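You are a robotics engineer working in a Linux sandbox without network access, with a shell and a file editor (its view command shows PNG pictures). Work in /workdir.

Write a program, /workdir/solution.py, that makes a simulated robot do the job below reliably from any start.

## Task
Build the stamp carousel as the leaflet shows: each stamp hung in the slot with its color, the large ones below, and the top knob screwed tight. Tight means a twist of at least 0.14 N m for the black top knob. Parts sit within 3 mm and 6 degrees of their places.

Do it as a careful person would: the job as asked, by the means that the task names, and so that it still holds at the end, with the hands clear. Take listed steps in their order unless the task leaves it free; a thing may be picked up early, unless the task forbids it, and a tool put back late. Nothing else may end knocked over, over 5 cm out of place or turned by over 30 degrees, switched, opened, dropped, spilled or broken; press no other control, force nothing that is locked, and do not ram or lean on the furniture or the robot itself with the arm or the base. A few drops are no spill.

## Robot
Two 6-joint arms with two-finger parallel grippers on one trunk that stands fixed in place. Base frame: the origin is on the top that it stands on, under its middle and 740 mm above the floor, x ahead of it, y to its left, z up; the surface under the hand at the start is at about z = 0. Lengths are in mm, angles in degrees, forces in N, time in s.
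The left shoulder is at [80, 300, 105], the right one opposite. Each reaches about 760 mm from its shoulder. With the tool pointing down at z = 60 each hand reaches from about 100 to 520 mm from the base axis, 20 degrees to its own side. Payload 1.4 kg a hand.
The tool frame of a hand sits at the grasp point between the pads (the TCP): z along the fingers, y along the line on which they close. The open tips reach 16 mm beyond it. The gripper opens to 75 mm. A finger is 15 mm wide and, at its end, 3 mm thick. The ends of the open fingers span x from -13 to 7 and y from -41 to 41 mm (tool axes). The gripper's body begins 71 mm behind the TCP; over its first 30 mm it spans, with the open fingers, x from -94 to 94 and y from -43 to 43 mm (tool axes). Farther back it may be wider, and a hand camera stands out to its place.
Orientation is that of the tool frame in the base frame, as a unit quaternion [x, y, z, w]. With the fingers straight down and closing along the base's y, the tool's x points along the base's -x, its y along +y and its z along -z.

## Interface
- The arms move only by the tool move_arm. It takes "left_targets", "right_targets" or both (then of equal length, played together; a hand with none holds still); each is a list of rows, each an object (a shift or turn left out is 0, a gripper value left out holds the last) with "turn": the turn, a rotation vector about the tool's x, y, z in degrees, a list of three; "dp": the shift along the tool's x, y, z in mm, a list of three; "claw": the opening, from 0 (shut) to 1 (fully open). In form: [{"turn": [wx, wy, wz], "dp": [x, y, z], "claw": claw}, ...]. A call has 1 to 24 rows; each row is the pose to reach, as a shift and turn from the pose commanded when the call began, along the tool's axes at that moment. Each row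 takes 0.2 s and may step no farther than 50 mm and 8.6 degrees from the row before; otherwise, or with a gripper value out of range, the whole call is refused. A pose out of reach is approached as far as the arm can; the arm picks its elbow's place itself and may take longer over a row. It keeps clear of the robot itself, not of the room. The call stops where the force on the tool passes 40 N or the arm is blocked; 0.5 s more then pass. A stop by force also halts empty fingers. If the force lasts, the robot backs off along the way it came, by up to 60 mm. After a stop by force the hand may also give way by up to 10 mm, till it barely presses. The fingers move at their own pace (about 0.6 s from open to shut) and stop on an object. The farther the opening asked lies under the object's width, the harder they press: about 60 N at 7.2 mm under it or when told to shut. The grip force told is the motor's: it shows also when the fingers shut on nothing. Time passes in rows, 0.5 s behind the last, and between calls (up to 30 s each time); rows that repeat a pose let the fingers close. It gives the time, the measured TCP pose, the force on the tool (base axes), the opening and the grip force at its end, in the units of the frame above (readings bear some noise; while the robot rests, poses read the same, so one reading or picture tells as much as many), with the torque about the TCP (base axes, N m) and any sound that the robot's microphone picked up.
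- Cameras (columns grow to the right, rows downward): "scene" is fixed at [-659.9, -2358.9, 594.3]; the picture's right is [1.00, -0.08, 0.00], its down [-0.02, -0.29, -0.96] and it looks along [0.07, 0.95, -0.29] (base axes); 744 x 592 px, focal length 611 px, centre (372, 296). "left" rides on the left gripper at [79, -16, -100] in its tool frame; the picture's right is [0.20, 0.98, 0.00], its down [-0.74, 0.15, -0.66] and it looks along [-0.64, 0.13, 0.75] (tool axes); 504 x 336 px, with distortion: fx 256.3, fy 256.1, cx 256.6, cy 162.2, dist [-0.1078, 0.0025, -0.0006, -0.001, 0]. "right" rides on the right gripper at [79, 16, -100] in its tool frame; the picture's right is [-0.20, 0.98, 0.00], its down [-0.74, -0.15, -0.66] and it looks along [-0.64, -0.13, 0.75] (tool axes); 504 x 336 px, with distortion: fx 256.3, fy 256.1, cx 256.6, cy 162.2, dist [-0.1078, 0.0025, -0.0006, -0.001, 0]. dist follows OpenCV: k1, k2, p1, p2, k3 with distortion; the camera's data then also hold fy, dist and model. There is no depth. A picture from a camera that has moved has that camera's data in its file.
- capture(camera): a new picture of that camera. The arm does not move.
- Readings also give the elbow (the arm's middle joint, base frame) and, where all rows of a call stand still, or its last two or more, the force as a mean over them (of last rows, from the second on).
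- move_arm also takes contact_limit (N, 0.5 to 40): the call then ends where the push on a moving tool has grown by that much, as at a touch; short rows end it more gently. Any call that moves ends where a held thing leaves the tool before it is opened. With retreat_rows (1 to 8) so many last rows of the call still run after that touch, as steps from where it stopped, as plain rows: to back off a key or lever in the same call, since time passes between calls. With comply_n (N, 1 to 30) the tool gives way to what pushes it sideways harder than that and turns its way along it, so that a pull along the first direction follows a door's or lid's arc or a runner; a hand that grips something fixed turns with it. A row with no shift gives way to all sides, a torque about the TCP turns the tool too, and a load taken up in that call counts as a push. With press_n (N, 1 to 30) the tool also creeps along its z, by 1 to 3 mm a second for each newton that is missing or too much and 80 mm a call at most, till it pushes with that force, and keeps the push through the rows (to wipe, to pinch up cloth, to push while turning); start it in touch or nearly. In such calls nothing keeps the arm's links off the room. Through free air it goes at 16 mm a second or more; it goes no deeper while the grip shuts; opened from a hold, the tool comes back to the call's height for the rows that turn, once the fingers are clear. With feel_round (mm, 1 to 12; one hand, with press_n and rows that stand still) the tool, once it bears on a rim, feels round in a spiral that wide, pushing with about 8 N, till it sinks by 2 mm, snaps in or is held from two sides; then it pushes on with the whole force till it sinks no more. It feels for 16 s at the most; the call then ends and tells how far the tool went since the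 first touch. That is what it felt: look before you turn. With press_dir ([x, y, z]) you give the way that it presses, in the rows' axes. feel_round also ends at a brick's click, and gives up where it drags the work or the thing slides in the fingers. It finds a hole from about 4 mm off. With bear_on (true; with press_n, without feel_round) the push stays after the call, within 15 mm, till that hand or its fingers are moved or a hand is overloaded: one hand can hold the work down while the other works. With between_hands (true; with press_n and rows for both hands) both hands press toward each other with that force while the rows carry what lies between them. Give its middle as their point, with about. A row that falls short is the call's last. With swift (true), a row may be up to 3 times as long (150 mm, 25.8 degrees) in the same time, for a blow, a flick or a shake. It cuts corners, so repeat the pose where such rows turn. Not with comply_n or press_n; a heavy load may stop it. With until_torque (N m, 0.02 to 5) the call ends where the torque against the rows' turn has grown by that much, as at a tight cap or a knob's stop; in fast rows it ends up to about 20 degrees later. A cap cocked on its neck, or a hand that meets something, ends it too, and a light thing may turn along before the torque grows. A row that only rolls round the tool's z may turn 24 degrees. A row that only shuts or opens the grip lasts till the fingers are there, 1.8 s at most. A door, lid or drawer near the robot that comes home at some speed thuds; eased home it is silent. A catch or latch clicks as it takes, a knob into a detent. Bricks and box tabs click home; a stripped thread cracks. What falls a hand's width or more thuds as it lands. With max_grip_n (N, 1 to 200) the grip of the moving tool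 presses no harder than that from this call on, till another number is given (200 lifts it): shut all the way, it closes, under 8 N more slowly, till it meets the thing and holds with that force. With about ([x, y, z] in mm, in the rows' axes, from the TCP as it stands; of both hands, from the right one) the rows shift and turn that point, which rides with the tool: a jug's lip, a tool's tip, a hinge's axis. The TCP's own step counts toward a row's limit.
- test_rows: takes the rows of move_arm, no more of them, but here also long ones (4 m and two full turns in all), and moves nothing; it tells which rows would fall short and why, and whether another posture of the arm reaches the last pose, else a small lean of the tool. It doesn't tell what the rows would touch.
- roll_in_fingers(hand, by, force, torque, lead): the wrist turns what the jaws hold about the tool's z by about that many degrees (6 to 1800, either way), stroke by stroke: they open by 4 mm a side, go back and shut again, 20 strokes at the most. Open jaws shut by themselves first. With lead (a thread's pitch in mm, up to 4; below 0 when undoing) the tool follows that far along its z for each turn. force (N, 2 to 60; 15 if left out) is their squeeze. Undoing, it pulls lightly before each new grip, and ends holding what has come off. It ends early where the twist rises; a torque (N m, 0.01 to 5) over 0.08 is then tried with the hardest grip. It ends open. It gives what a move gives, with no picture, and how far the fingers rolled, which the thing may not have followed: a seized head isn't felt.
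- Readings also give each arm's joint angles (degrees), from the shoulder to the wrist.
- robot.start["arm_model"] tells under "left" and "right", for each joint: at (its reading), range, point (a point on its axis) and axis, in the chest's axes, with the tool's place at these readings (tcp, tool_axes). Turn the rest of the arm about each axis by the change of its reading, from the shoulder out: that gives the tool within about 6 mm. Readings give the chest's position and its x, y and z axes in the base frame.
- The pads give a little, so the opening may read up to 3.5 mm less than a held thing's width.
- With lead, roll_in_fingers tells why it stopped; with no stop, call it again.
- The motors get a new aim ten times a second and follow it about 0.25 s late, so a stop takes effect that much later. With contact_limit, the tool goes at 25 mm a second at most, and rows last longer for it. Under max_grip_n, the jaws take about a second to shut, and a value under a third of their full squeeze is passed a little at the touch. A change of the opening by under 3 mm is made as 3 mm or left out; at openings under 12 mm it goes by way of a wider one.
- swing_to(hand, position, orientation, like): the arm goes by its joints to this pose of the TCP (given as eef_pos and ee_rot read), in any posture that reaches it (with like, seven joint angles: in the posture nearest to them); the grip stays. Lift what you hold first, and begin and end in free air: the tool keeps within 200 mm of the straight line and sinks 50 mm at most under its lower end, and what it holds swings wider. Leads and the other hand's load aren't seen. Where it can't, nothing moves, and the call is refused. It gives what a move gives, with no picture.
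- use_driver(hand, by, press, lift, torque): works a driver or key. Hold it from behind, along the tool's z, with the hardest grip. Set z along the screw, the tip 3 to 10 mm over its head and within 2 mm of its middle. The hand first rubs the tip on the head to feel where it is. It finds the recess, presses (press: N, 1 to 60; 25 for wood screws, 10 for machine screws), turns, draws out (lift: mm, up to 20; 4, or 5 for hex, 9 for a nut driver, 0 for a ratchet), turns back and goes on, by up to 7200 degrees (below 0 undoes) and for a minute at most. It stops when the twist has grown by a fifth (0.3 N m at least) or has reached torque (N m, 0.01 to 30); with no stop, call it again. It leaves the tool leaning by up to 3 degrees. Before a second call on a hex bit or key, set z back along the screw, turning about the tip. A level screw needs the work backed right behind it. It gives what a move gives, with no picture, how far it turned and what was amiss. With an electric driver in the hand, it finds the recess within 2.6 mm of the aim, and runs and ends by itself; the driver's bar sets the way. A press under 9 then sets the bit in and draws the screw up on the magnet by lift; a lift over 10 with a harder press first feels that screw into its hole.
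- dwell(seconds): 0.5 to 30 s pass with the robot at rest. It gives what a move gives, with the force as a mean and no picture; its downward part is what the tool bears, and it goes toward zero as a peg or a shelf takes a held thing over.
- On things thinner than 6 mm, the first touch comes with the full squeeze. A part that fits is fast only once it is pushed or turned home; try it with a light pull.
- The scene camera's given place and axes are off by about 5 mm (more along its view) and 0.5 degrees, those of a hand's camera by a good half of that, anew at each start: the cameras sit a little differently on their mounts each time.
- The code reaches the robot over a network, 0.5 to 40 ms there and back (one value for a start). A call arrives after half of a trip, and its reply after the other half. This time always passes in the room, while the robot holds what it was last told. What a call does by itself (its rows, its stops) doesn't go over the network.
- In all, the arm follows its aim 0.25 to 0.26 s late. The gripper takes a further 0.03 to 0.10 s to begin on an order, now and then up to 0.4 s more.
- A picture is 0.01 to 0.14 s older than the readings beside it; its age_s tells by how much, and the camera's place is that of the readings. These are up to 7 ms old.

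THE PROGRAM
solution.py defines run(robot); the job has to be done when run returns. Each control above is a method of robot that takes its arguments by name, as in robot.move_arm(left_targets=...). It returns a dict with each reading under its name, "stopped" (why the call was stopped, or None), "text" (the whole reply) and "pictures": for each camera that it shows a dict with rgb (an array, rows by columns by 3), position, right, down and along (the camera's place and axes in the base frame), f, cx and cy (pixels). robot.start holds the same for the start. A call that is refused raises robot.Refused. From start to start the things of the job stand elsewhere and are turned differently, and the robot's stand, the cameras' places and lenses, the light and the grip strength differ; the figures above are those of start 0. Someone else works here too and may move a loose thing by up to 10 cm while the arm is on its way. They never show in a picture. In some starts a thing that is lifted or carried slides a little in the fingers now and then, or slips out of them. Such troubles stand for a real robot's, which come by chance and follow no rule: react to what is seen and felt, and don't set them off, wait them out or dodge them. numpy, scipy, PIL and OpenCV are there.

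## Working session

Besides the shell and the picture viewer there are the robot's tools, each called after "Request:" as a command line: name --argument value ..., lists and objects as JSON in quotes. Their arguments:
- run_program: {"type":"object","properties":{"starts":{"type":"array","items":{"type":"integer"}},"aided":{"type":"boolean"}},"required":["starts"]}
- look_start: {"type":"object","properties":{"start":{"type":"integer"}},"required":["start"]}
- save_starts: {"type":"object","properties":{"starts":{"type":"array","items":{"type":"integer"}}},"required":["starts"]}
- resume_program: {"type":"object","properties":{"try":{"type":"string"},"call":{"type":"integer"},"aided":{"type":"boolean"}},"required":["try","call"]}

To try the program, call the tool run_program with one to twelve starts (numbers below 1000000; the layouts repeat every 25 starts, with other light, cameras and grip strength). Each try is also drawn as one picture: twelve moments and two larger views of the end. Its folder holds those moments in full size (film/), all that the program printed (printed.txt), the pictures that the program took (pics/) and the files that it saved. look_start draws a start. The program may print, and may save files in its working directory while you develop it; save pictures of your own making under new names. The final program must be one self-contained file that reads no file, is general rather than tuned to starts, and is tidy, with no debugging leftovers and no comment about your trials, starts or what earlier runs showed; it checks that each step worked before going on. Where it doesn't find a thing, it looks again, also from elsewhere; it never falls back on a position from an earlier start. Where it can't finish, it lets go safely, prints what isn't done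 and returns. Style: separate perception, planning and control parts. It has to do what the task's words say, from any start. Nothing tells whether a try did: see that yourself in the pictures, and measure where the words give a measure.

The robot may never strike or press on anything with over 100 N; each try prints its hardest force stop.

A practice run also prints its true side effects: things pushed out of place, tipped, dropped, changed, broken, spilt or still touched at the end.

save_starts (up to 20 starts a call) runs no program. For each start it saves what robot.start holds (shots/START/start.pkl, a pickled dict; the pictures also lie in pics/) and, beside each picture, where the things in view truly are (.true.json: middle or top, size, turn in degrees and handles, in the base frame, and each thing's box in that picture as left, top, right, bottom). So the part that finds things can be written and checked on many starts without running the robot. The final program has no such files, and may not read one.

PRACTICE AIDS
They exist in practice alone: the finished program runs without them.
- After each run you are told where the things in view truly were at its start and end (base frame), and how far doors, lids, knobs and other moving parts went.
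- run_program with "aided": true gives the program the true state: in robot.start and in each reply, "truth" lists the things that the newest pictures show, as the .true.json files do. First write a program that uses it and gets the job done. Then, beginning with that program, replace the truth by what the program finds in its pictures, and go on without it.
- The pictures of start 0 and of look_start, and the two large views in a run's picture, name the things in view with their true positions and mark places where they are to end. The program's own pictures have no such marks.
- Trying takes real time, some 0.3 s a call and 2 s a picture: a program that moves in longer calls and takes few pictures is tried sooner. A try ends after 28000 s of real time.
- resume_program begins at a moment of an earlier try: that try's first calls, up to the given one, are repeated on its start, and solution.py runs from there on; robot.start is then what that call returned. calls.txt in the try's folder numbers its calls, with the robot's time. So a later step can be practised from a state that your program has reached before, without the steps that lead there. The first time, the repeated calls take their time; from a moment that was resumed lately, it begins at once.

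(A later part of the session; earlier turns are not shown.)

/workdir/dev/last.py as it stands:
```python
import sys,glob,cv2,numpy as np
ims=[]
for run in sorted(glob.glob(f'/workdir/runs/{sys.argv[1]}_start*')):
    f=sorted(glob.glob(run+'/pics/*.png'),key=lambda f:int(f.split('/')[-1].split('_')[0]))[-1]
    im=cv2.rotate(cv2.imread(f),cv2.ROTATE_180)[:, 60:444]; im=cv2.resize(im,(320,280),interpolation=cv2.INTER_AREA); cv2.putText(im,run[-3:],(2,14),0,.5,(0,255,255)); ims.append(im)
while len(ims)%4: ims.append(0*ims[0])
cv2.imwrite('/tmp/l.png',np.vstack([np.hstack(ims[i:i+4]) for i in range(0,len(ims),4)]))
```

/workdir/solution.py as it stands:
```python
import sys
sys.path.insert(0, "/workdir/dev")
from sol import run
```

```bash
cd /workdir && ls && cat mk.sh && ls dev | head -80 && ls /tmp/src_086 && wc -l /tmp/solution_086.py
```

```text
dev
mk.sh
pics
runs
shots
solution.py
src
start0
#!/bin/bash
# mk.sh final | dev [resume.pkl]
cd /workdir
if [ "$1" = final ]; then cat src/[a-y]_*.py > solution.py; exit; fi
cat src/[a-y]_*.py dev/tail.py > dev/sol.py
echo "RESUME = ${2:+'$2'}${2:+ or }None" >> dev/sol.py

printf 'import sys\nsys.path.insert(0, "/workdir/dev")\nfrom sol import run\n' > solution.py
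DROP.off
DROP.off2
EXP.oblique
EXP.stress
UNTIL
V5.pkl
__pycache__
an7.py
an7b.py
an7c.py
assured.pkl
b1.py
b2.py
b3.py
b4.py
b5.py
body.pkl
body.py
body2.pkl
body3.py
body4.py
c1.py
c2.py
c3.py
c4.py
c5.py
c6.py
c7.py
c8.py
c9.py
cal6.pkl
cal6b.pkl
cam.py
col1.py
col2.py
drops.py
drv.py
e3.py
e4.py
e5.py
e6.py
e7.py
e8.py
ed.py
errfit.py
ex.py
f1.py
f2.py
far1.py
far2.py
far3.py
far4.py
fing.pkl
fing.py
fing2.py
g1.py
g2.py
g3.py
g4.py
gn.py
h1.py
h10.py
h11.py
h2.py
h3.py
h4.py
h5.py
h6.py
h7.py
h8.py
h9.py
hard.pkl
hung.py
k1.py
k2.py
kin.py
lab1.py
lab2.py
lab3.py
lab4.py
a_geometry.py
b_arm.py
c_parts.py
d_view.py
e_map.py
f_find.py
f_scene.py
g_space.py
h_plan.py
k_control.py
l_skills.py
m_job.py
2833 /tmp/solution_086.py
```

```bash
cd /workdir && rm -rf /tmp/src_090 && cp -r src /tmp/src_090 && rm -rf src && cp -r /tmp/src_086 src && rm -f dev/UNTIL && ./mk.sh final && cmp solution.py /tmp/solution_086.py && echo same && python3 -m py_compile solution.py && cd dev && python3 last.py 087 && python3 hung.py 087 922,335,241 923,335,-9 924,333,341 925,334,-160 926,335,141 927,334,-159 928,334,142 929,333,-161 930,334,-10 931,335,-7 934,334,141; ls -la /tmp/l.png /tmp/m.png
```

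```text
same
922 17
923 19
924 13
925 17
926 19
927 21
928 16
929 17
930 20
931 15
934 17
-rw-r--r-- 1 agent agent 1658130 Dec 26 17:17 /tmp/l.png
-rw-r--r-- 1 agent agent 3117538 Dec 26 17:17 /tmp/m.png
```

```bash
cd /workdir && grep -nE "open\(|pickle|np\.load|imread|imwrite|truth|start [0-9]|run [0-9]|TODO|DEBUG|debug|os\.path|import " /tmp/solution_086.py; echo; grep -n "print(" /tmp/solution_086.py; echo; grep -nE "#" /tmp/solution_086.py | wc -l; python3 -m pyflakes /tmp/solution_086.py 2>&1 | head
```

```text
6:import copy
7:import functools
8:import itertools
9:from contextlib import contextmanager, suppress
10:from dataclasses import dataclass, field, replace
12:import cv2
13:import numpy as np
14:from scipy.optimize import linear_sum_assignment
15:from scipy.spatial.transform import Rotation

2765:                print(f"Trying again: {trouble}.")
2824:        print("Not done: " + ", ".join(undone) + "." if undone else "The carousel is built and its knob is tight.")
2832:        print(f"Stopping: {reason}.")

42
python3.13: No module named pyflakes
```

View /tmp/l.png

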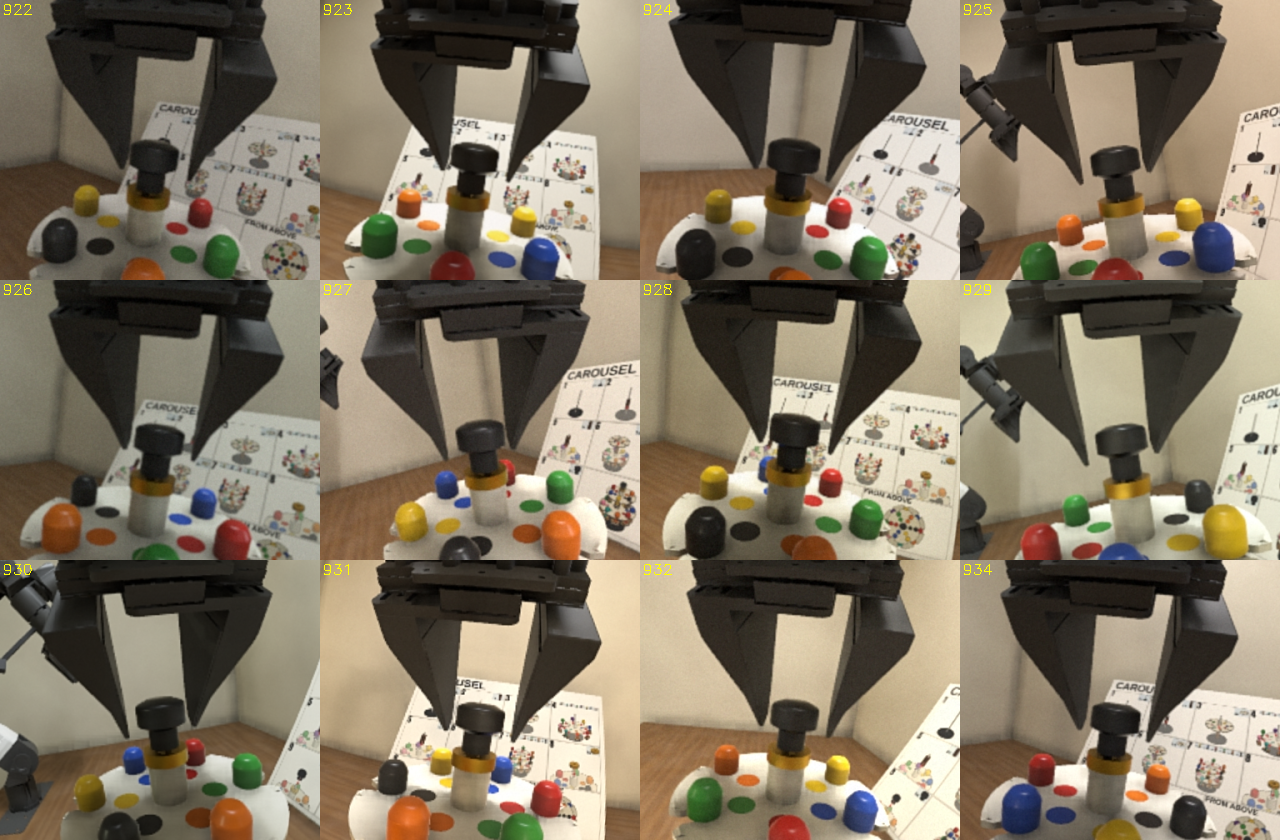

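View /tmp/m.png

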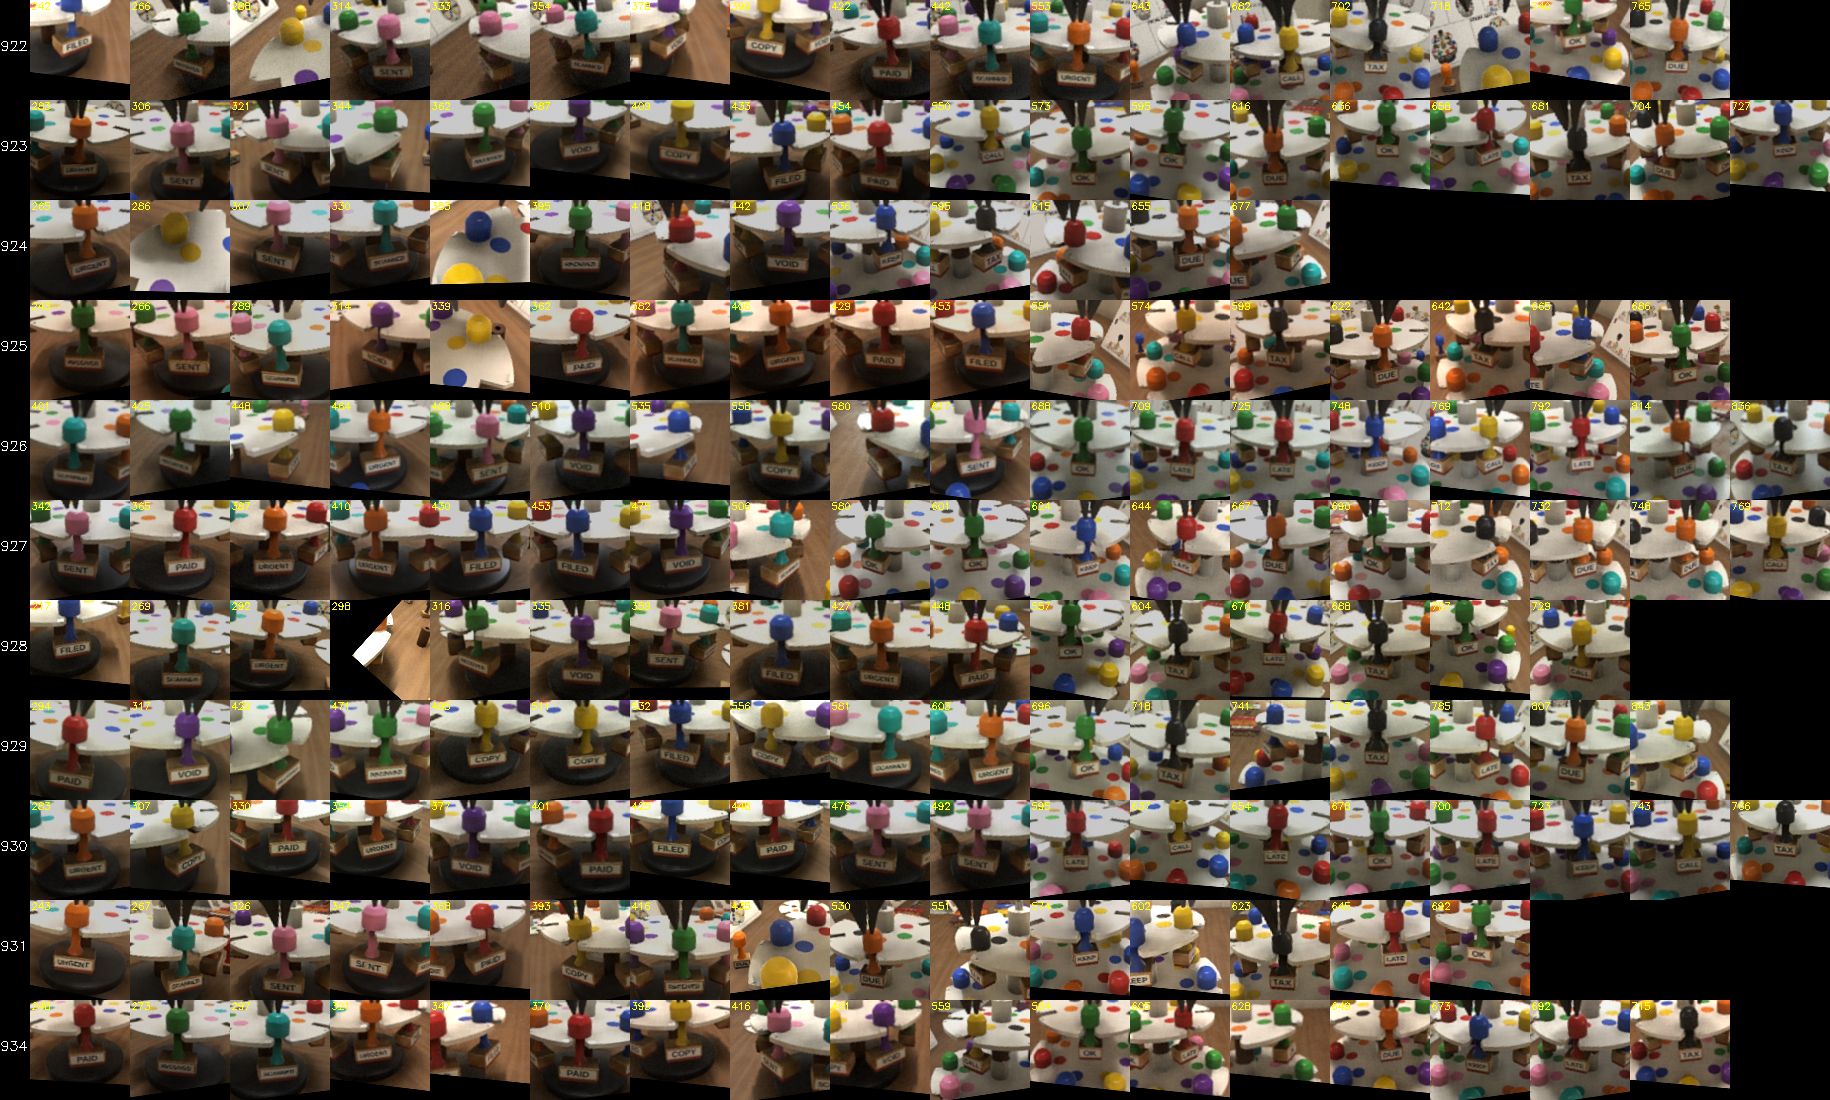

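Request:
run_program --starts '[933,940,941,942,943,944,945,946,947,948,949,950]' --aided false

```text
start 933: the program ran to its end; ended at 1850 s after 927 calls; force stops 0; side effects: none; picture: runs/091_start933/film.png
truly, at the start (base frame, mm): long wooden sleeve middle [210.0, 156.0, 33.0], turned -41.0 degrees; large stamp wheel middle [400.0, 468.0, 15.0], turned -177.0 degrees; large red stamp middle [243.0, 463.0, 32.0], turned 2.0 degrees; large blue stamp middle [273.0, 337.0, 32.0], turned -170.0 degrees; large yellow stamp middle [470.0, 602.0, 32.0], turned -23.0 degrees; large purple stamp middle [145.0, 485.0, 32.0], turned -161.0 degrees; large green stamp middle [54.0, 443.0, 32.0], turned -92.0 degrees; large pink stamp middle [325.0, 692.0, 32.0], turned 55.0 degrees; large orange stamp middle [267.0, 661.0, 32.0], turned 78.0 degrees; short wooden sleeve middle [468.0, 70.0, 23.0], turned 87.0 degrees; small stamp wheel middle [516.0, -58.0, 15.0], turned 90.0 degrees; small black stamp middle [119.0, -51.0, 29.0], turned 16.0 degrees; small green stamp middle [319.0, 41.0, 29.0], turned -93.0 degrees; small red stamp middle [340.0, -83.0, 29.0], turned 122.0 degrees; small blue stamp middle [262.0, 40.0, 29.0], turned 97.0 degrees; small yellow stamp middle [320.0, -21.0, 29.0], turned 111.0 degrees
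truly, at the end (base frame, mm): long wooden sleeve middle [333.0, 243.0, 51.0], turned -9.0 degrees; large stamp wheel middle [332.0, 243.0, 98.0], turned -44.0 degrees; large red stamp middle [382.0, 196.0, 75.0], turned 45.0 degrees; large blue stamp middle [401.0, 244.0, 75.0], turned 91.0 degrees; large purple stamp middle [331.0, 312.0, 75.0], turned -177.0 degrees; large green stamp middle [281.0, 293.0, 75.0], turned -134.0 degrees; large pink stamp middle [263.0, 243.0, 75.0], turned -90.0 degrees; large teal stamp middle [284.0, 193.0, 75.0], turned -45.0 degrees; large orange stamp middle [334.0, 174.0, 75.0], turned 0.0 degrees; short wooden sleeve middle [332.0, 242.0, 136.0], turned 119.0 degrees; small stamp wheel middle [332.0, 243.0, 173.0], turned -155.0 degrees; small black stamp middle [285.0, 222.0, 153.0], turned -68.0 degrees; small orange stamp middle [326.0, 192.0, 153.0], turned -7.0 degrees; small green stamp middle [373.0, 213.0, 153.0], turned 54.0 degrees; small red stamp middle [378.0, 265.0, 153.0], turned 114.0 degrees; small blue stamp middle [337.0, 294.0, 153.0], turned 175.0 degrees
Trying again: the fingers missed the collar.
Trying again: the collar is not where it was.
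The carousel is built and its knob is tight.

start 940: the program ran to its end; ended at 1726 s after 847 calls; force stops 0; side effects: none; picture: runs/091_start940/film.png
truly, at the start (base frame, mm): long wooden sleeve middle [428.0, 232.0, 33.0], turned -110.0 degrees; large stamp wheel middle [424.0, 383.0, 15.0], turned -69.0 degrees; large red stamp middle [423.0, 534.0, 32.0], turned 167.0 degrees; large yellow stamp middle [121.0, 129.0, 32.0], turned 168.0 degrees; large purple stamp middle [158.0, 570.0, 32.0], turned -1.0 degrees; large green stamp middle [283.0, 534.0, 32.0], turned 177.0 degrees; large pink stamp middle [237.0, 73.0, 32.0], turned 76.0 degrees; large teal stamp middle [307.0, 23.0, 32.0], turned 2.0 degrees; large orange stamp middle [470.0, 109.0, 32.0], turned -166.0 degrees; short wooden sleeve middle [484.0, 175.0, 23.0], turned 96.0 degrees; small stamp wheel middle [448.0, -123.0, 15.0], turned 84.0 degrees; small black stamp middle [90.0, -134.0, 29.0], turned 169.0 degrees; small orange stamp middle [187.0, 110.0, 29.0], turned 141.0 degrees; small green stamp middle [170.0, 165.0, 29.0], turned -3.0 degrees; small red stamp middle [388.0, 4.0, 29.0], turned -105.0 degrees; small yellow stamp middle [118.0, 11.0, 29.0], turned 21.0 degrees
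truly, at the end (base frame, mm): large stamp wheel middle [333.0, 142.0, 98.0], turned -38.0 degrees; large red stamp middle [387.0, 99.0, 75.0], turned 52.0 degrees; large green stamp middle [279.0, 185.0, 75.0], turned -128.0 degrees; large pink stamp middle [264.0, 133.0, 75.0], turned -86.0 degrees; large teal stamp middle [290.0, 88.0, 75.0], turned -38.0 degrees; large orange stamp middle [340.0, 73.0, 75.0], turned 7.0 degrees; small stamp wheel middle [333.0, 142.0, 173.0], turned 69.0 degrees; small black stamp middle [351.0, 192.0, 153.0], turned 159.0 degrees; small orange stamp middle [300.0, 182.0, 153.0], turned -140.0 degrees; small green stamp middle [282.0, 135.0, 153.0], turned -79.0 degrees; small red stamp middle [314.0, 95.0, 153.0], turned -20.0 degrees; small blue stamp middle [365.0, 103.0, 153.0], turned 40.0 degrees; small yellow stamp middle [383.0, 150.0, 153.0], turned 99.0 degrees; brass collar middle [333.0, 142.0, 192.0], turned -16.0 degrees; black top knob middle [333.0, 142.0, 212.0], turned -143.0 degrees; yellow tab card middle [297.0, -382.0, 14.0], turned 0.0 degrees
The carousel is built and its knob is tight.

start 941: the program ran to its end; ended at 1701 s after 841 calls; force stops 0; side effects: none; picture: runs/091_start941/film.png
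truly, at the start (base frame, mm): long wooden sleeve middle [422.0, 130.0, 33.0], turned 171.0 degrees; large stamp wheel middle [409.0, 291.0, 15.0], turned -81.0 degrees; large red stamp middle [214.0, 41.0, 32.0], turned -37.0 degrees; large blue stamp middle [275.0, 475.0, 32.0], turned 84.0 degrees; large purple stamp middle [220.0, 480.0, 32.0], turned -61.0 degrees; large green stamp middle [122.0, 124.0, 32.0], turned -13.0 degrees; large pink stamp middle [224.0, 285.0, 32.0], turned 130.0 degrees; large teal stamp middle [137.0, -20.0, 32.0], turned 90.0 degrees; large orange stamp middle [270.0, 399.0, 32.0], turned -53.0 degrees; short wooden sleeve middle [518.0, 91.0, 23.0], turned -111.0 degrees; small stamp wheel middle [418.0, -193.0, 15.0], turned 70.0 degrees; small orange stamp middle [369.0, -61.0, 29.0], turned -50.0 degrees; small green stamp middle [465.0, -18.0, 29.0], turned -164.0 degrees; small red stamp middle [223.0, -135.0, 29.0], turned -173.0 degrees; small blue stamp middle [142.0, -90.0, 29.0], turned 4.0 degrees; small yellow stamp middle [291.0, 145.0, 29.0], turned -6.0 degrees
truly, at the end (base frame, mm): large stamp wheel middle [335.0, 40.0, 98.0], turned -162.0 degrees; large blue stamp middle [304.0, -22.0, 75.0], turned -27.0 degrees; large yellow stamp middle [357.0, -25.0, 75.0], turned 18.0 degrees; large purple stamp middle [397.0, 10.0, 75.0], turned 63.0 degrees; large green stamp middle [401.0, 61.0, 75.0], turned 108.0 degrees; large teal stamp middle [313.0, 106.0, 75.0], turned -161.0 degrees; large orange stamp middle [273.0, 72.0, 75.0], turned -117.0 degrees; small stamp wheel middle [334.0, 41.0, 173.0], turned 1.0 degrees; small black stamp middle [386.0, 42.0, 153.0], turned 91.0 degrees; small orange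 stamp middle [360.0, 86.0, 153.0], turned 151.0 degrees; small green stamp middle [308.0, 85.0, 153.0], turned -151.0 degrees; small red stamp middle [283.0, 40.0, 153.0], turned -90.0 degrees; small blue stamp middle [310.0, -4.0, 153.0], turned -27.0 degrees; small yellow stamp middle [361.0, -3.0, 153.0], turned 31.0 degrees; brass collar middle [335.0, 41.0, 192.0], turned -1.0 degrees; black top knob middle [335.0, 40.0, 212.0], turned 13.0 degrees
The carousel is built and its knob is tight.

start 942: the program ran to its end; ended at 1939 s after 963 calls; force stops 0; side effects: none; picture: runs/091_start942/film.png
truly, at the start (base frame, mm): long wooden sleeve middle [456.0, -45.0, 33.0], turned 65.0 degrees; large stamp wheel middle [384.0, 153.0, 15.0], turned -90.0 degrees; large blue stamp middle [242.0, 276.0, 32.0], turned 24.0 degrees; large yellow stamp middle [455.0, 356.0, 32.0], turned -108.0 degrees; large purple stamp middle [189.0, 204.0, 32.0], turned 103.0 degrees; large green stamp middle [420.0, 32.0, 32.0], turned -174.0 degrees; large pink stamp middle [137.0, 9.0, 32.0], turned -162.0 degrees; large teal stamp middle [362.0, -203.0, 32.0], turned -150.0 degrees; large orange stamp middle [120.0, -62.0, 32.0], turned 81.0 degrees; short wooden sleeve middle [492.0, 4.0, 23.0], turned 19.0 degrees; small stamp wheel middle [424.0, -313.0, 15.0], turned 180.0 degrees; small black stamp middle [226.0, -366.0, 29.0], turned -178.0 degrees; small orange stamp middle [428.0, -146.0, 29.0], turned -29.0 degrees; small green stamp middle [154.0, -247.0, 29.0], turned -16.0 degrees; small red stamp middle [396.0, -422.0, 29.0], turned 154.0 degrees; small yellow stamp middle [262.0, -213.0, 29.0], turned -135.0 degrees
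truly, at the end (base frame, mm): long wooden sleeve middle [329.0, -61.0, 51.0], turned 46.0 degrees; large stamp wheel middle [328.0, -61.0, 98.0], turned 174.0 degrees; large red stamp middle [259.0, -53.0, 75.0], turned -97.0 degrees; large blue stamp middle [274.0, -105.0, 75.0], turned -51.0 degrees; large yellow stamp middle [320.0, -130.0, 75.0], turned -5.0 degrees; large purple stamp middle [371.0, -115.0, 75.0], turned 39.0 degrees; large green stamp middle [397.0, -68.0, 75.0], turned 85.0 degrees; large pink stamp middle [382.0, -18.0, 75.0], turned 129.0 degrees; large teal stamp middle [336.0, 7.0, 75.0], turned 174.0 degrees; large orange stamp middle [285.0, -7.0, 75.0], turned -142.0 degrees; short wooden sleeve middle [329.0, -61.0, 136.0], turned 5.0 degrees; small stamp wheel middle [328.0, -61.0, 173.0], turned 150.0 degrees; small black stamp middle [284.0, -35.0, 153.0], turned -120.0 degrees; small orange stamp middle [284.0, -86.0, 153.0], turned -59.0 degrees; small green stamp middle [328.0, -112.0, 153.0], turned 0.0 degrees; small red stamp middle [373.0, -87.0, 153.0], turned 60.0 degrees
Trying again: the large green stamp faces another way.
The carousel is built and its knob is tight.

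start 943: the program ran to its end; ended at 1872 s after 945 calls; force stops 0; side effects: none; picture: runs/091_start943/film.png
truly, at the start (base frame, mm): long wooden sleeve middle [494.0, -18.0, 33.0], turned 83.0 degrees; large stamp wheel middle [446.0, 266.0, 15.0], turned -65.0 degrees; large red stamp middle [226.0, 216.0, 32.0], turned -119.0 degrees; large blue stamp middle [281.0, 469.0, 32.0], turned 15.0 degrees; large yellow stamp middle [139.0, 10.0, 32.0], turned 31.0 degrees; large purple stamp middle [447.0, 118.0, 32.0], turned -7.0 degrees; large green stamp middle [197.0, 380.0, 32.0], turned -59.0 degrees; large teal stamp middle [147.0, 156.0, 32.0], turned -119.0 degrees; large orange stamp middle [269.0, 373.0, 32.0], turned -60.0 degrees; short wooden sleeve middle [394.0, -92.0, 23.0], turned -11.0 degrees; small stamp wheel middle [420.0, -254.0, 15.0], turned -86.0 degrees; small black stamp middle [460.0, 31.0, 29.0], turned -150.0 degrees; small orange stamp middle [175.0, -227.0, 29.0], turned -6.0 degrees; small green stamp middle [156.0, -277.0, 29.0], turned -104.0 degrees; small blue stamp middle [334.0, -148.0, 29.0], turned 38.0 degrees; small yellow stamp middle [219.0, -225.0, 29.0], turned 140.0 degrees
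truly, at the end (base frame, mm): long wooden sleeve middle [334.0, 42.0, 51.0], turned 152.0 degrees; large stamp wheel middle [334.0, 43.0, 98.0], turned 57.0 degrees; large blue stamp middle [318.0, 112.0, 75.0], turned -168.0 degrees; large yellow stamp middle [274.0, 80.0, 75.0], turned -122.0 degrees; large purple stamp middle [266.0, 29.0, 75.0], turned -78.0 degrees; large green stamp middle [296.0, -15.0, 75.0], turned -32.0 degrees; large pink stamp middle [348.0, -25.0, 75.0], turned 11.0 degrees; large teal stamp middle [393.0, 5.0, 75.0], turned 59.0 degrees; large orange stamp middle [401.0, 59.0, 75.0], turned 102.0 degrees; small stamp wheel middle [334.0, 43.0, 173.0], turned 131.0 degrees; small black stamp middle [300.0, 81.0, 153.0], turned -139.0 degrees; small orange stamp middle [284.0, 32.0, 153.0], turned -79.0 degrees; small green stamp middle [318.0, -7.0, 153.0], turned -22.0 degrees; small red stamp middle [369.0, 3.0, 153.0], turned 41.0 degrees; small yellow stamp middle [350.0, 92.0, 153.0], turned 162.0 degrees; brass collar middle [334.0, 43.0, 192.0], turned 49.0 degrees
Trying again: the large wheel is not where it was.
The carousel is built and its knob is tight.

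start 944: the program ran to its end; ended at 1967 s after 998 calls; force stops 0; side effects: none; picture: runs/091_start944/film.png
truly, at the start (base frame, mm): long wooden sleeve middle [458.0, 78.0, 33.0], turned 61.0 degrees; large stamp wheel middle [447.0, 285.0, 15.0], turned 174.0 degrees; large red stamp middle [442.0, 149.0, 32.0], turned 136.0 degrees; large blue stamp middle [348.0, 107.0, 32.0], turned 122.0 degrees; large yellow stamp middle [266.0, -157.0, 32.0], turned -5.0 degrees; large purple stamp middle [294.0, 123.0, 32.0], turned -82.0 degrees; large green stamp middle [280.0, 276.0, 32.0], turned 40.0 degrees; large pink stamp middle [21.0, 130.0, 32.0], turned 176.0 degrees; large teal stamp middle [391.0, 48.0, 32.0], turned -133.0 degrees; large orange stamp middle [207.0, 280.0, 32.0], turned 174.0 degrees; short wooden sleeve middle [132.0, -46.0, 23.0], turned -117.0 degrees; small stamp wheel middle [412.0, -345.0, 15.0], turned -71.0 degrees; small black stamp middle [226.0, -316.0, 29.0], turned 120.0 degrees; small red stamp middle [453.0, -79.0, 29.0], turned 97.0 degrees; small blue stamp middle [461.0, -31.0, 29.0], turned -51.0 degrees; small yellow stamp middle [379.0, -223.0, 29.0], turned 156.0 degrees
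truly, at the end (base frame, mm): long wooden sleeve middle [335.0, -59.0, 51.0], turned 61.0 degrees; large stamp wheel middle [334.0, -59.0, 98.0], turned -151.0 degrees; large red stamp middle [274.0, -93.0, 75.0], turned -61.0 degrees; large blue stamp middle [314.0, -125.0, 75.0], turned -16.0 degrees; large yellow stamp middle [368.0, -119.0, 75.0], turned 29.0 degrees; large purple stamp middle [400.0, -78.0, 75.0], turned 74.0 degrees; large green stamp middle [394.0, -25.0, 75.0], turned 120.0 degrees; large pink stamp middle [353.0, 7.0, 75.0], turned 164.0 degrees; large teal stamp middle [300.0, 1.0, 75.0], turned -151.0 degrees; large orange stamp middle [267.0, -40.0, 75.0], turned -105.0 degrees; short wooden sleeve middle [334.0, -58.0, 136.0], turned 178.0 degrees; small stamp wheel middle [334.0, -58.0, 173.0], turned 162.0 degrees; small black stamp middle [286.0, -42.0, 153.0], turned -109.0 degrees; small orange stamp middle [296.0, -92.0, 153.0], turned -48.0 degrees; small green stamp middle [345.0, -108.0, 153.0], turned 12.0 degrees; small red stamp middle [384.0, -74.0, 153.0], turned 72.0 degrees
Trying again: the large teal stamp is not where it was.
The carousel is built and its knob is tight.

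start 945: the program ran to its end; ended at 1785 s after 922 calls; force stops 0; side effects: none; picture: runs/091_start945/film.png
truly, at the start (base frame, mm): long wooden sleeve middle [493.0, -46.0, 33.0], turned -76.0 degrees; large stamp wheel middle [421.0, 227.0, 15.0], turned -14.0 degrees; large red stamp middle [146.0, 296.0, 32.0], turned -74.0 degrees; large blue stamp middle [362.0, 399.0, 32.0], turned -59.0 degrees; large yellow stamp middle [272.0, 303.0, 32.0], turned -138.0 degrees; large purple stamp middle [230.0, 139.0, 32.0], turned -84.0 degrees; large pink stamp middle [376.0, 479.0, 32.0], turned -13.0 degrees; large teal stamp middle [185.0, 227.0, 32.0], turned 72.0 degrees; large orange stamp middle [177.0, 418.0, 32.0], turned 142.0 degrees; short wooden sleeve middle [440.0, -5.0, 23.0], turned 113.0 degrees; small stamp wheel middle [445.0, -218.0, 15.0], turned -76.0 degrees; small black stamp middle [199.0, -245.0, 29.0], turned 6.0 degrees; small orange stamp middle [157.0, 133.0, 29.0], turned 136.0 degrees; small green stamp middle [474.0, 86.0, 29.0], turned 127.0 degrees; small red stamp middle [224.0, 12.0, 29.0], turned 7.0 degrees; small yellow stamp middle [150.0, -53.0, 29.0], turned -97.0 degrees
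truly, at the end (base frame, mm): large stamp wheel middle [335.0, 41.0, 98.0], turned 96.0 degrees; large red stamp middle [327.0, 109.0, 75.0], turned -175.0 degrees; large blue stamp middle [281.0, 85.0, 75.0], turned -128.0 degrees; large yellow stamp middle [266.0, 34.0, 75.0], turned -84.0 degrees; large purple stamp middle [290.0, -14.0, 75.0], turned -38.0 degrees; large green stamp middle [341.0, -28.0, 75.0], turned 6.0 degrees; large pink stamp middle [389.0, -2.0, 75.0], turned 51.0 degrees; large teal stamp middle [404.0, 49.0, 75.0], turned 94.0 degrees; small stamp wheel middle [334.0, 41.0, 173.0], turned -94.0 degrees; small black stamp middle [331.0, -11.0, 153.0], turned -4.0 degrees; small orange stamp middle [377.0, 12.0, 153.0], turned 56.0 degrees; small green stamp middle [381.0, 62.0, 153.0], turned 116.0 degrees; small red stamp middle [339.0, 92.0, 153.0], turned 177.0 degrees; small blue stamp middle [292.0, 70.0, 153.0], turned -124.0 degrees; small yellow stamp middle [289.0, 18.0, 153.0], turned -65.0 degrees; brass collar middle [334.0, 41.0, 192.0], turned 5.0 degrees
Trying again: the small wheel is not where it was.
The carousel is built and its knob is tight.

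start 946: the program ran to its end; ended at 1608 s after 799 calls; force stops 0; side effects: none; picture: runs/091_start946/film.png
truly, at the start (base frame, mm): long wooden sleeve middle [162.0, 76.0, 33.0], turned -43.0 degrees; large stamp wheel middle [450.0, 75.0, 15.0], turned -70.0 degrees; large red stamp middle [484.0, -98.0, 32.0], turned -23.0 degrees; large blue stamp middle [67.0, 154.0, 32.0], turned 161.0 degrees; large yellow stamp middle [248.0, -29.0, 32.0], turned -21.0 degrees; large purple stamp middle [178.0, -5.0, 32.0], turned 88.0 degrees; large green stamp middle [304.0, 100.0, 32.0], turned -96.0 degrees; large pink stamp middle [400.0, 247.0, 32.0], turned -27.0 degrees; large teal stamp middle [349.0, -260.0, 32.0], turned 98.0 degrees; large orange stamp middle [190.0, 134.0, 32.0], turned -94.0 degrees; short wooden sleeve middle [238.0, -295.0, 23.0], turned -119.0 degrees; small stamp wheel middle [515.0, -464.0, 15.0], turned -94.0 degrees; small black stamp middle [205.0, -365.0, 29.0], turned -102.0 degrees; small orange stamp middle [311.0, -362.0, 29.0], turned -6.0 degrees; small red stamp middle [477.0, -166.0, 29.0], turned 10.0 degrees; small blue stamp middle [254.0, 47.0, 29.0], turned 7.0 degrees
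truly, at the end (base frame, mm): long wooden sleeve middle [326.0, -157.0, 51.0], turned -94.0 degrees; large stamp wheel middle [326.0, -157.0, 98.0], turned -92.0 degrees; large red stamp middle [323.0, -227.0, 75.0], turned -1.0 degrees; large blue stamp middle [374.0, -207.0, 75.0], turned 43.0 degrees; large yellow stamp middle [395.0, -160.0, 75.0], turned 90.0 degrees; large purple stamp middle [376.0, -109.0, 75.0], turned 134.0 degrees; large green stamp middle [328.0, -88.0, 75.0], turned 179.0 degrees; large pink stamp middle [278.0, -106.0, 75.0], turned -136.0 degrees; large teal stamp middle [257.0, -155.0, 75.0], turned -91.0 degrees; large orange stamp middle [275.0, -205.0, 75.0], turned -46.0 degrees; short wooden sleeve middle [326.0, -157.0, 136.0], turned -117.0 degrees; small stamp wheel middle [325.0, -157.0, 173.0], turned 6.0 degrees; small black stamp middle [377.0, -152.0, 153.0], turned 98.0 degrees; small orange stamp middle [346.0, -111.0, 153.0], turned 156.0 degrees; small green stamp middle [296.0, -115.0, 153.0], turned -143.0 degrees; small red stamp middle [274.0, -162.0, 153.0], turned -85.0 degrees
Trying again: the collar is not where it was.
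The carousel is built and its knob is tight.

start 947: the program ran to its end; ended at 2229 s after 1045 calls; force stops 0; side effects: none; picture: runs/091_start947/film.png
truly, at the start (base frame, mm): long wooden sleeve middle [491.0, 51.0, 33.0], turned -157.0 degrees; large stamp wheel middle [450.0, 475.0, 15.0], turned -70.0 degrees; large red stamp middle [175.0, 524.0, 32.0], turned -144.0 degrees; large blue stamp middle [292.0, 466.0, 32.0], turned -36.0 degrees; large yellow stamp middle [286.0, 585.0, 32.0], turned -124.0 degrees; large purple stamp middle [217.0, 455.0, 32.0], turned -14.0 degrees; large green stamp middle [295.0, 359.0, 32.0], turned 84.0 degrees; large pink stamp middle [238.0, 526.0, 32.0], turned 14.0 degrees; large teal stamp middle [119.0, 644.0, 32.0], turned -140.0 degrees; large orange stamp middle [24.0, 443.0, 32.0], turned 106.0 degrees; short wooden sleeve middle [305.0, 118.0, 23.0], turned 164.0 degrees; small stamp wheel middle [363.0, -8.0, 15.0], turned 178.0 degrees; small orange stamp middle [501.0, 285.0, 29.0], turned -116.0 degrees; small green stamp middle [154.0, 374.0, 29.0], turned 96.0 degrees; small red stamp middle [226.0, 17.0, 29.0], turned 106.0 degrees; small blue stamp middle [445.0, 263.0, 29.0], turned 71.0 degrees
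truly, at the end (base frame, mm): long wooden sleeve middle [334.0, 241.0, 51.0], turned -128.0 degrees; large stamp wheel middle [333.0, 241.0, 98.0], turned -102.0 degrees; large red stamp middle [319.0, 173.0, 75.0], turned -12.0 degrees; large blue stamp middle [371.0, 183.0, 75.0], turned 33.0 degrees; large yellow stamp middle [401.0, 226.0, 75.0], turned 79.0 degrees; large purple stamp middle [392.0, 278.0, 75.0], turned 123.0 degrees; large green stamp middle [347.0, 309.0, 75.0], turned 169.0 degrees; large pink stamp middle [294.0, 300.0, 75.0], turned -145.0 degrees; large teal stamp middle [265.0, 256.0, 75.0], turned -101.0 degrees; large orange stamp middle [275.0, 204.0, 75.0], turned -59.0 degrees; small stamp wheel middle [333.0, 241.0, 173.0], turned 167.0 degrees; small black stamp middle [283.0, 252.0, 153.0], turned -104.0 degrees; small orange stamp middle [297.0, 204.0, 153.0], turned -43.0 degrees; small green stamp middle [348.0, 192.0, 153.0], turned 17.0 degrees; small red stamp middle [383.0, 229.0, 153.0], turned 77.0 degrees; small yellow stamp middle [318.0, 290.0, 153.0], turned -159.0 degrees
Trying again: stopped in row 5 (left hand): the held thing left the tool; the commanded pose is now the measured one.
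Trying again: the small wheel is not where it was.
Trying again: the collar is not where it was.
The carousel is built and its knob is tight.

start 948: the program ran to its end; ended at 2001 s after 972 calls; force stops 0; side effects: none; picture: runs/091_start948/film.png
truly, at the start (base frame, mm): long wooden sleeve middle [325.0, -161.0, 33.0], turned -18.0 degrees; large stamp wheel middle [457.0, 261.0, 15.0], turned -84.0 degrees; large red stamp middle [110.0, 184.0, 32.0], turned -85.0 degrees; large blue stamp middle [356.0, 117.0, 32.0], turned 155.0 degrees; large yellow stamp middle [450.0, -81.0, 32.0], turned -155.0 degrees; large purple stamp middle [414.0, 422.0, 32.0], turned 74.0 degrees; large green stamp middle [216.0, -78.0, 32.0], turned 12.0 degrees; large pink stamp middle [196.0, 376.0, 32.0], turned 35.0 degrees; large teal stamp middle [142.0, 43.0, 32.0], turned 125.0 degrees; large orange stamp middle [251.0, 344.0, 32.0], turned 94.0 degrees; small stamp wheel middle [447.0, -251.0, 15.0], turned -74.0 degrees; small black stamp middle [61.0, -68.0, 29.0], turned -130.0 degrees; small orange stamp middle [247.0, -140.0, 29.0], turned -107.0 degrees; small green stamp middle [327.0, -103.0, 29.0], turned 136.0 degrees; small red stamp middle [476.0, -2.0, 29.0], turned 100.0 degrees; small blue stamp middle [446.0, 55.0, 29.0], turned -3.0 degrees
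truly, at the end (base frame, mm): long wooden sleeve middle [335.0, -10.0, 51.0], turned -58.0 degrees; large stamp wheel middle [335.0, -10.0, 98.0], turned 94.0 degrees; large red stamp middle [332.0, 60.0, 75.0], turned -177.0 degrees; large blue stamp middle [284.0, 36.0, 75.0], turned -131.0 degrees; large yellow stamp middle [266.0, -15.0, 75.0], turned -87.0 degrees; large purple stamp middle [290.0, -62.0, 75.0], turned -43.0 degrees; large green stamp middle [339.0, -79.0, 75.0], turned 3.0 degrees; large pink stamp middle [388.0, -55.0, 75.0], turned 48.0 degrees; large teal stamp middle [404.0, -5.0, 75.0], turned 93.0 degrees; large orange stamp middle [381.0, 41.0, 75.0], turned 139.0 degrees; small stamp wheel middle [335.0, -9.0, 173.0], turned 6.0 degrees; small black stamp middle [387.0, -4.0, 153.0], turned 98.0 degrees; small orange stamp middle [357.0, 38.0, 153.0], turned 157.0 degrees; small green stamp middle [304.0, 32.0, 153.0], turned -146.0 degrees; small red stamp middle [284.0, -13.0, 153.0], turned -83.0 degrees; small blue stamp middle [314.0, -56.0, 153.0], turned -25.0 degrees
Trying again: the fingers did not get round the large yellow stamp.
The carousel is built and its knob is tight.

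start 949: the program ran to its end; ended at 1687 s after 782 calls; force stops 0; side effects: none; picture: runs/091_start949/film.png
truly, at the start (base frame, mm): long wooden sleeve middle [382.0, 246.0, 33.0], turned -86.0 degrees; large stamp wheel middle [394.0, 557.0, 15.0], turned -18.0 degrees; large red stamp middle [434.0, 393.0, 32.0], turned -128.0 degrees; large blue stamp middle [229.0, 484.0, 32.0], turned -66.0 degrees; large yellow stamp middle [470.0, 324.0, 32.0], turned 176.0 degrees; large purple stamp middle [420.0, 778.0, 32.0], turned 54.0 degrees; large green stamp middle [116.0, 714.0, 32.0], turned 110.0 degrees; large pink stamp middle [104.0, 488.0, 32.0], turned -68.0 degrees; large teal stamp middle [226.0, 540.0, 32.0], turned -162.0 degrees; large orange stamp middle [226.0, 693.0, 32.0], turned 104.0 degrees; short wooden sleeve middle [231.0, 139.0, 23.0], turned 125.0 degrees; small stamp wheel middle [433.0, 64.0, 15.0], turned -20.0 degrees; small black stamp middle [253.0, 84.0, 29.0], turned -24.0 degrees; small orange stamp middle [176.0, 114.0, 29.0], turned -105.0 degrees; small green stamp middle [216.0, 386.0, 29.0], turned -35.0 degrees; small red stamp middle [362.0, 199.0, 29.0], turned 129.0 degrees
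truly, at the end (base frame, mm): long wooden sleeve middle [336.0, 340.0, 51.0], turned -14.0 degrees; large stamp wheel middle [335.0, 340.0, 98.0], turned 66.0 degrees; large blue stamp middle [309.0, 404.0, 75.0], turned -159.0 degrees; large yellow stamp middle [271.0, 367.0, 75.0], turned -113.0 degrees; large purple stamp middle [270.0, 314.0, 75.0], turned -69.0 degrees; large green stamp middle [306.0, 277.0, 75.0], turned -22.0 degrees; large pink stamp middle [360.0, 275.0, 75.0], turned 22.0 degrees; small stamp wheel middle [335.0, 340.0, 173.0], turned -123.0 degrees; small black stamp middle [305.0, 297.0, 153.0], turned -34.0 degrees; small orange stamp middle [358.0, 293.0, 153.0], turned 26.0 degrees; small red stamp middle [363.0, 382.0, 153.0], turned 149.0 degrees; small blue stamp middle [312.0, 386.0, 153.0], turned -153.0 degrees; small yellow stamp middle [283.0, 343.0, 153.0], turned -93.0 degrees; brass collar middle [368.0, 255.0, 4.0], turned 80.0 degrees; black top knob middle [210.0, 306.0, 15.0], turned -105.0 degrees; carousel foot middle [335.0, 340.0, 104.0], turned -90.0 degrees
Trying again: the large yellow stamp is not where it was.
Trying again: the fingers did not get round the large yellow stamp.
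Trying again: stopped in row 6 (left hand): the held thing left the tool; the commanded pose is now the measured one.
Trying again: stopped in row 6 (left hand): the held thing left the tool; the commanded pose is now the measured one.
Trying again: stopped in row 6 (left hand): the held thing left the tool; the commanded pose is now the measured one.
Trying again: no hand can do the next step.
Trying again: no hand can do the next step.
Stopping: the collar could not be fitted.
Not done: knob not fitted, collar not fitted, knob not tight.

start 950: the program ran to its end; ended at 2066 s after 995 calls; force stops 0; side effects: none; picture: runs/091_start950/film.png
truly, at the start (base frame, mm): long wooden sleeve middle [277.0, -287.0, 33.0], turned -9.0 degrees; large stamp wheel middle [438.0, 73.0, 15.0], turned -72.0 degrees; large red stamp middle [288.0, -59.0, 32.0], turned 160.0 degrees; large yellow stamp middle [213.0, 30.0, 32.0], turned 156.0 degrees; large purple stamp middle [283.0, 103.0, 32.0], turned -103.0 degrees; large green stamp middle [375.0, 272.0, 32.0], turned -136.0 degrees; large pink stamp middle [245.0, 157.0, 32.0], turned -7.0 degrees; large orange stamp middle [161.0, 132.0, 32.0], turned -164.0 degrees; short wooden sleeve middle [456.0, -121.0, 23.0], turned 109.0 degrees; small stamp wheel middle [419.0, -390.0, 15.0], turned 91.0 degrees; small black stamp middle [218.0, -483.0, 29.0], turned -131.0 degrees; small orange stamp middle [378.0, -497.0, 29.0], turned -32.0 degrees; small red stamp middle [228.0, -353.0, 29.0], turned -9.0 degrees; small blue stamp middle [469.0, -272.0, 29.0], turned 21.0 degrees; small yellow stamp middle [181.0, -372.0, 29.0], turned 177.0 degrees; brass collar middle [115.0, -22.0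, 4.0], turned -42.0 degrees
truly, at the end (base frame, mm): long wooden sleeve middle [326.0, -158.0, 51.0], turned 8.0 degrees; large stamp wheel middle [325.0, -158.0, 98.0], turned 75.0 degrees; large red stamp middle [344.0, -91.0, 75.0], turned 165.0 degrees; large blue stamp middle [290.0, -98.0, 75.0], turned -149.0 degrees; large yellow stamp middle [258.0, -140.0, 75.0], turned -104.0 degrees; large purple stamp middle [266.0, -192.0, 75.0], turned -59.0 degrees; large green stamp middle [308.0, -225.0, 75.0], turned -14.0 degrees; large pink stamp middle [360.0, -217.0, 75.0], turned 30.0 degrees; large teal stamp middle [392.0, -174.0, 75.0], turned 75.0 degrees; large orange stamp middle [385.0, -122.0, 75.0], turned 120.0 degrees; short wooden sleeve middle [326.0, -158.0, 136.0], turned 112.0 degrees; small stamp wheel middle [325.0, -158.0, 173.0], turned 47.0 degrees; small black stamp middle [361.0, -120.0, 153.0], turned 137.0 degrees; small orange stamp middle [310.0, -109.0, 153.0], turned -164.0 degrees; small green stamp middle [275.0, -147.0, 153.0], turned -103.0 degrees; small red stamp middle [290.0, -195.0, 153.0], turned -41.0 degrees
Trying again: the large green stamp faces another way.
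Trying again: the large green stamp faces another way.
The carousel is built and its knob is tight.
```

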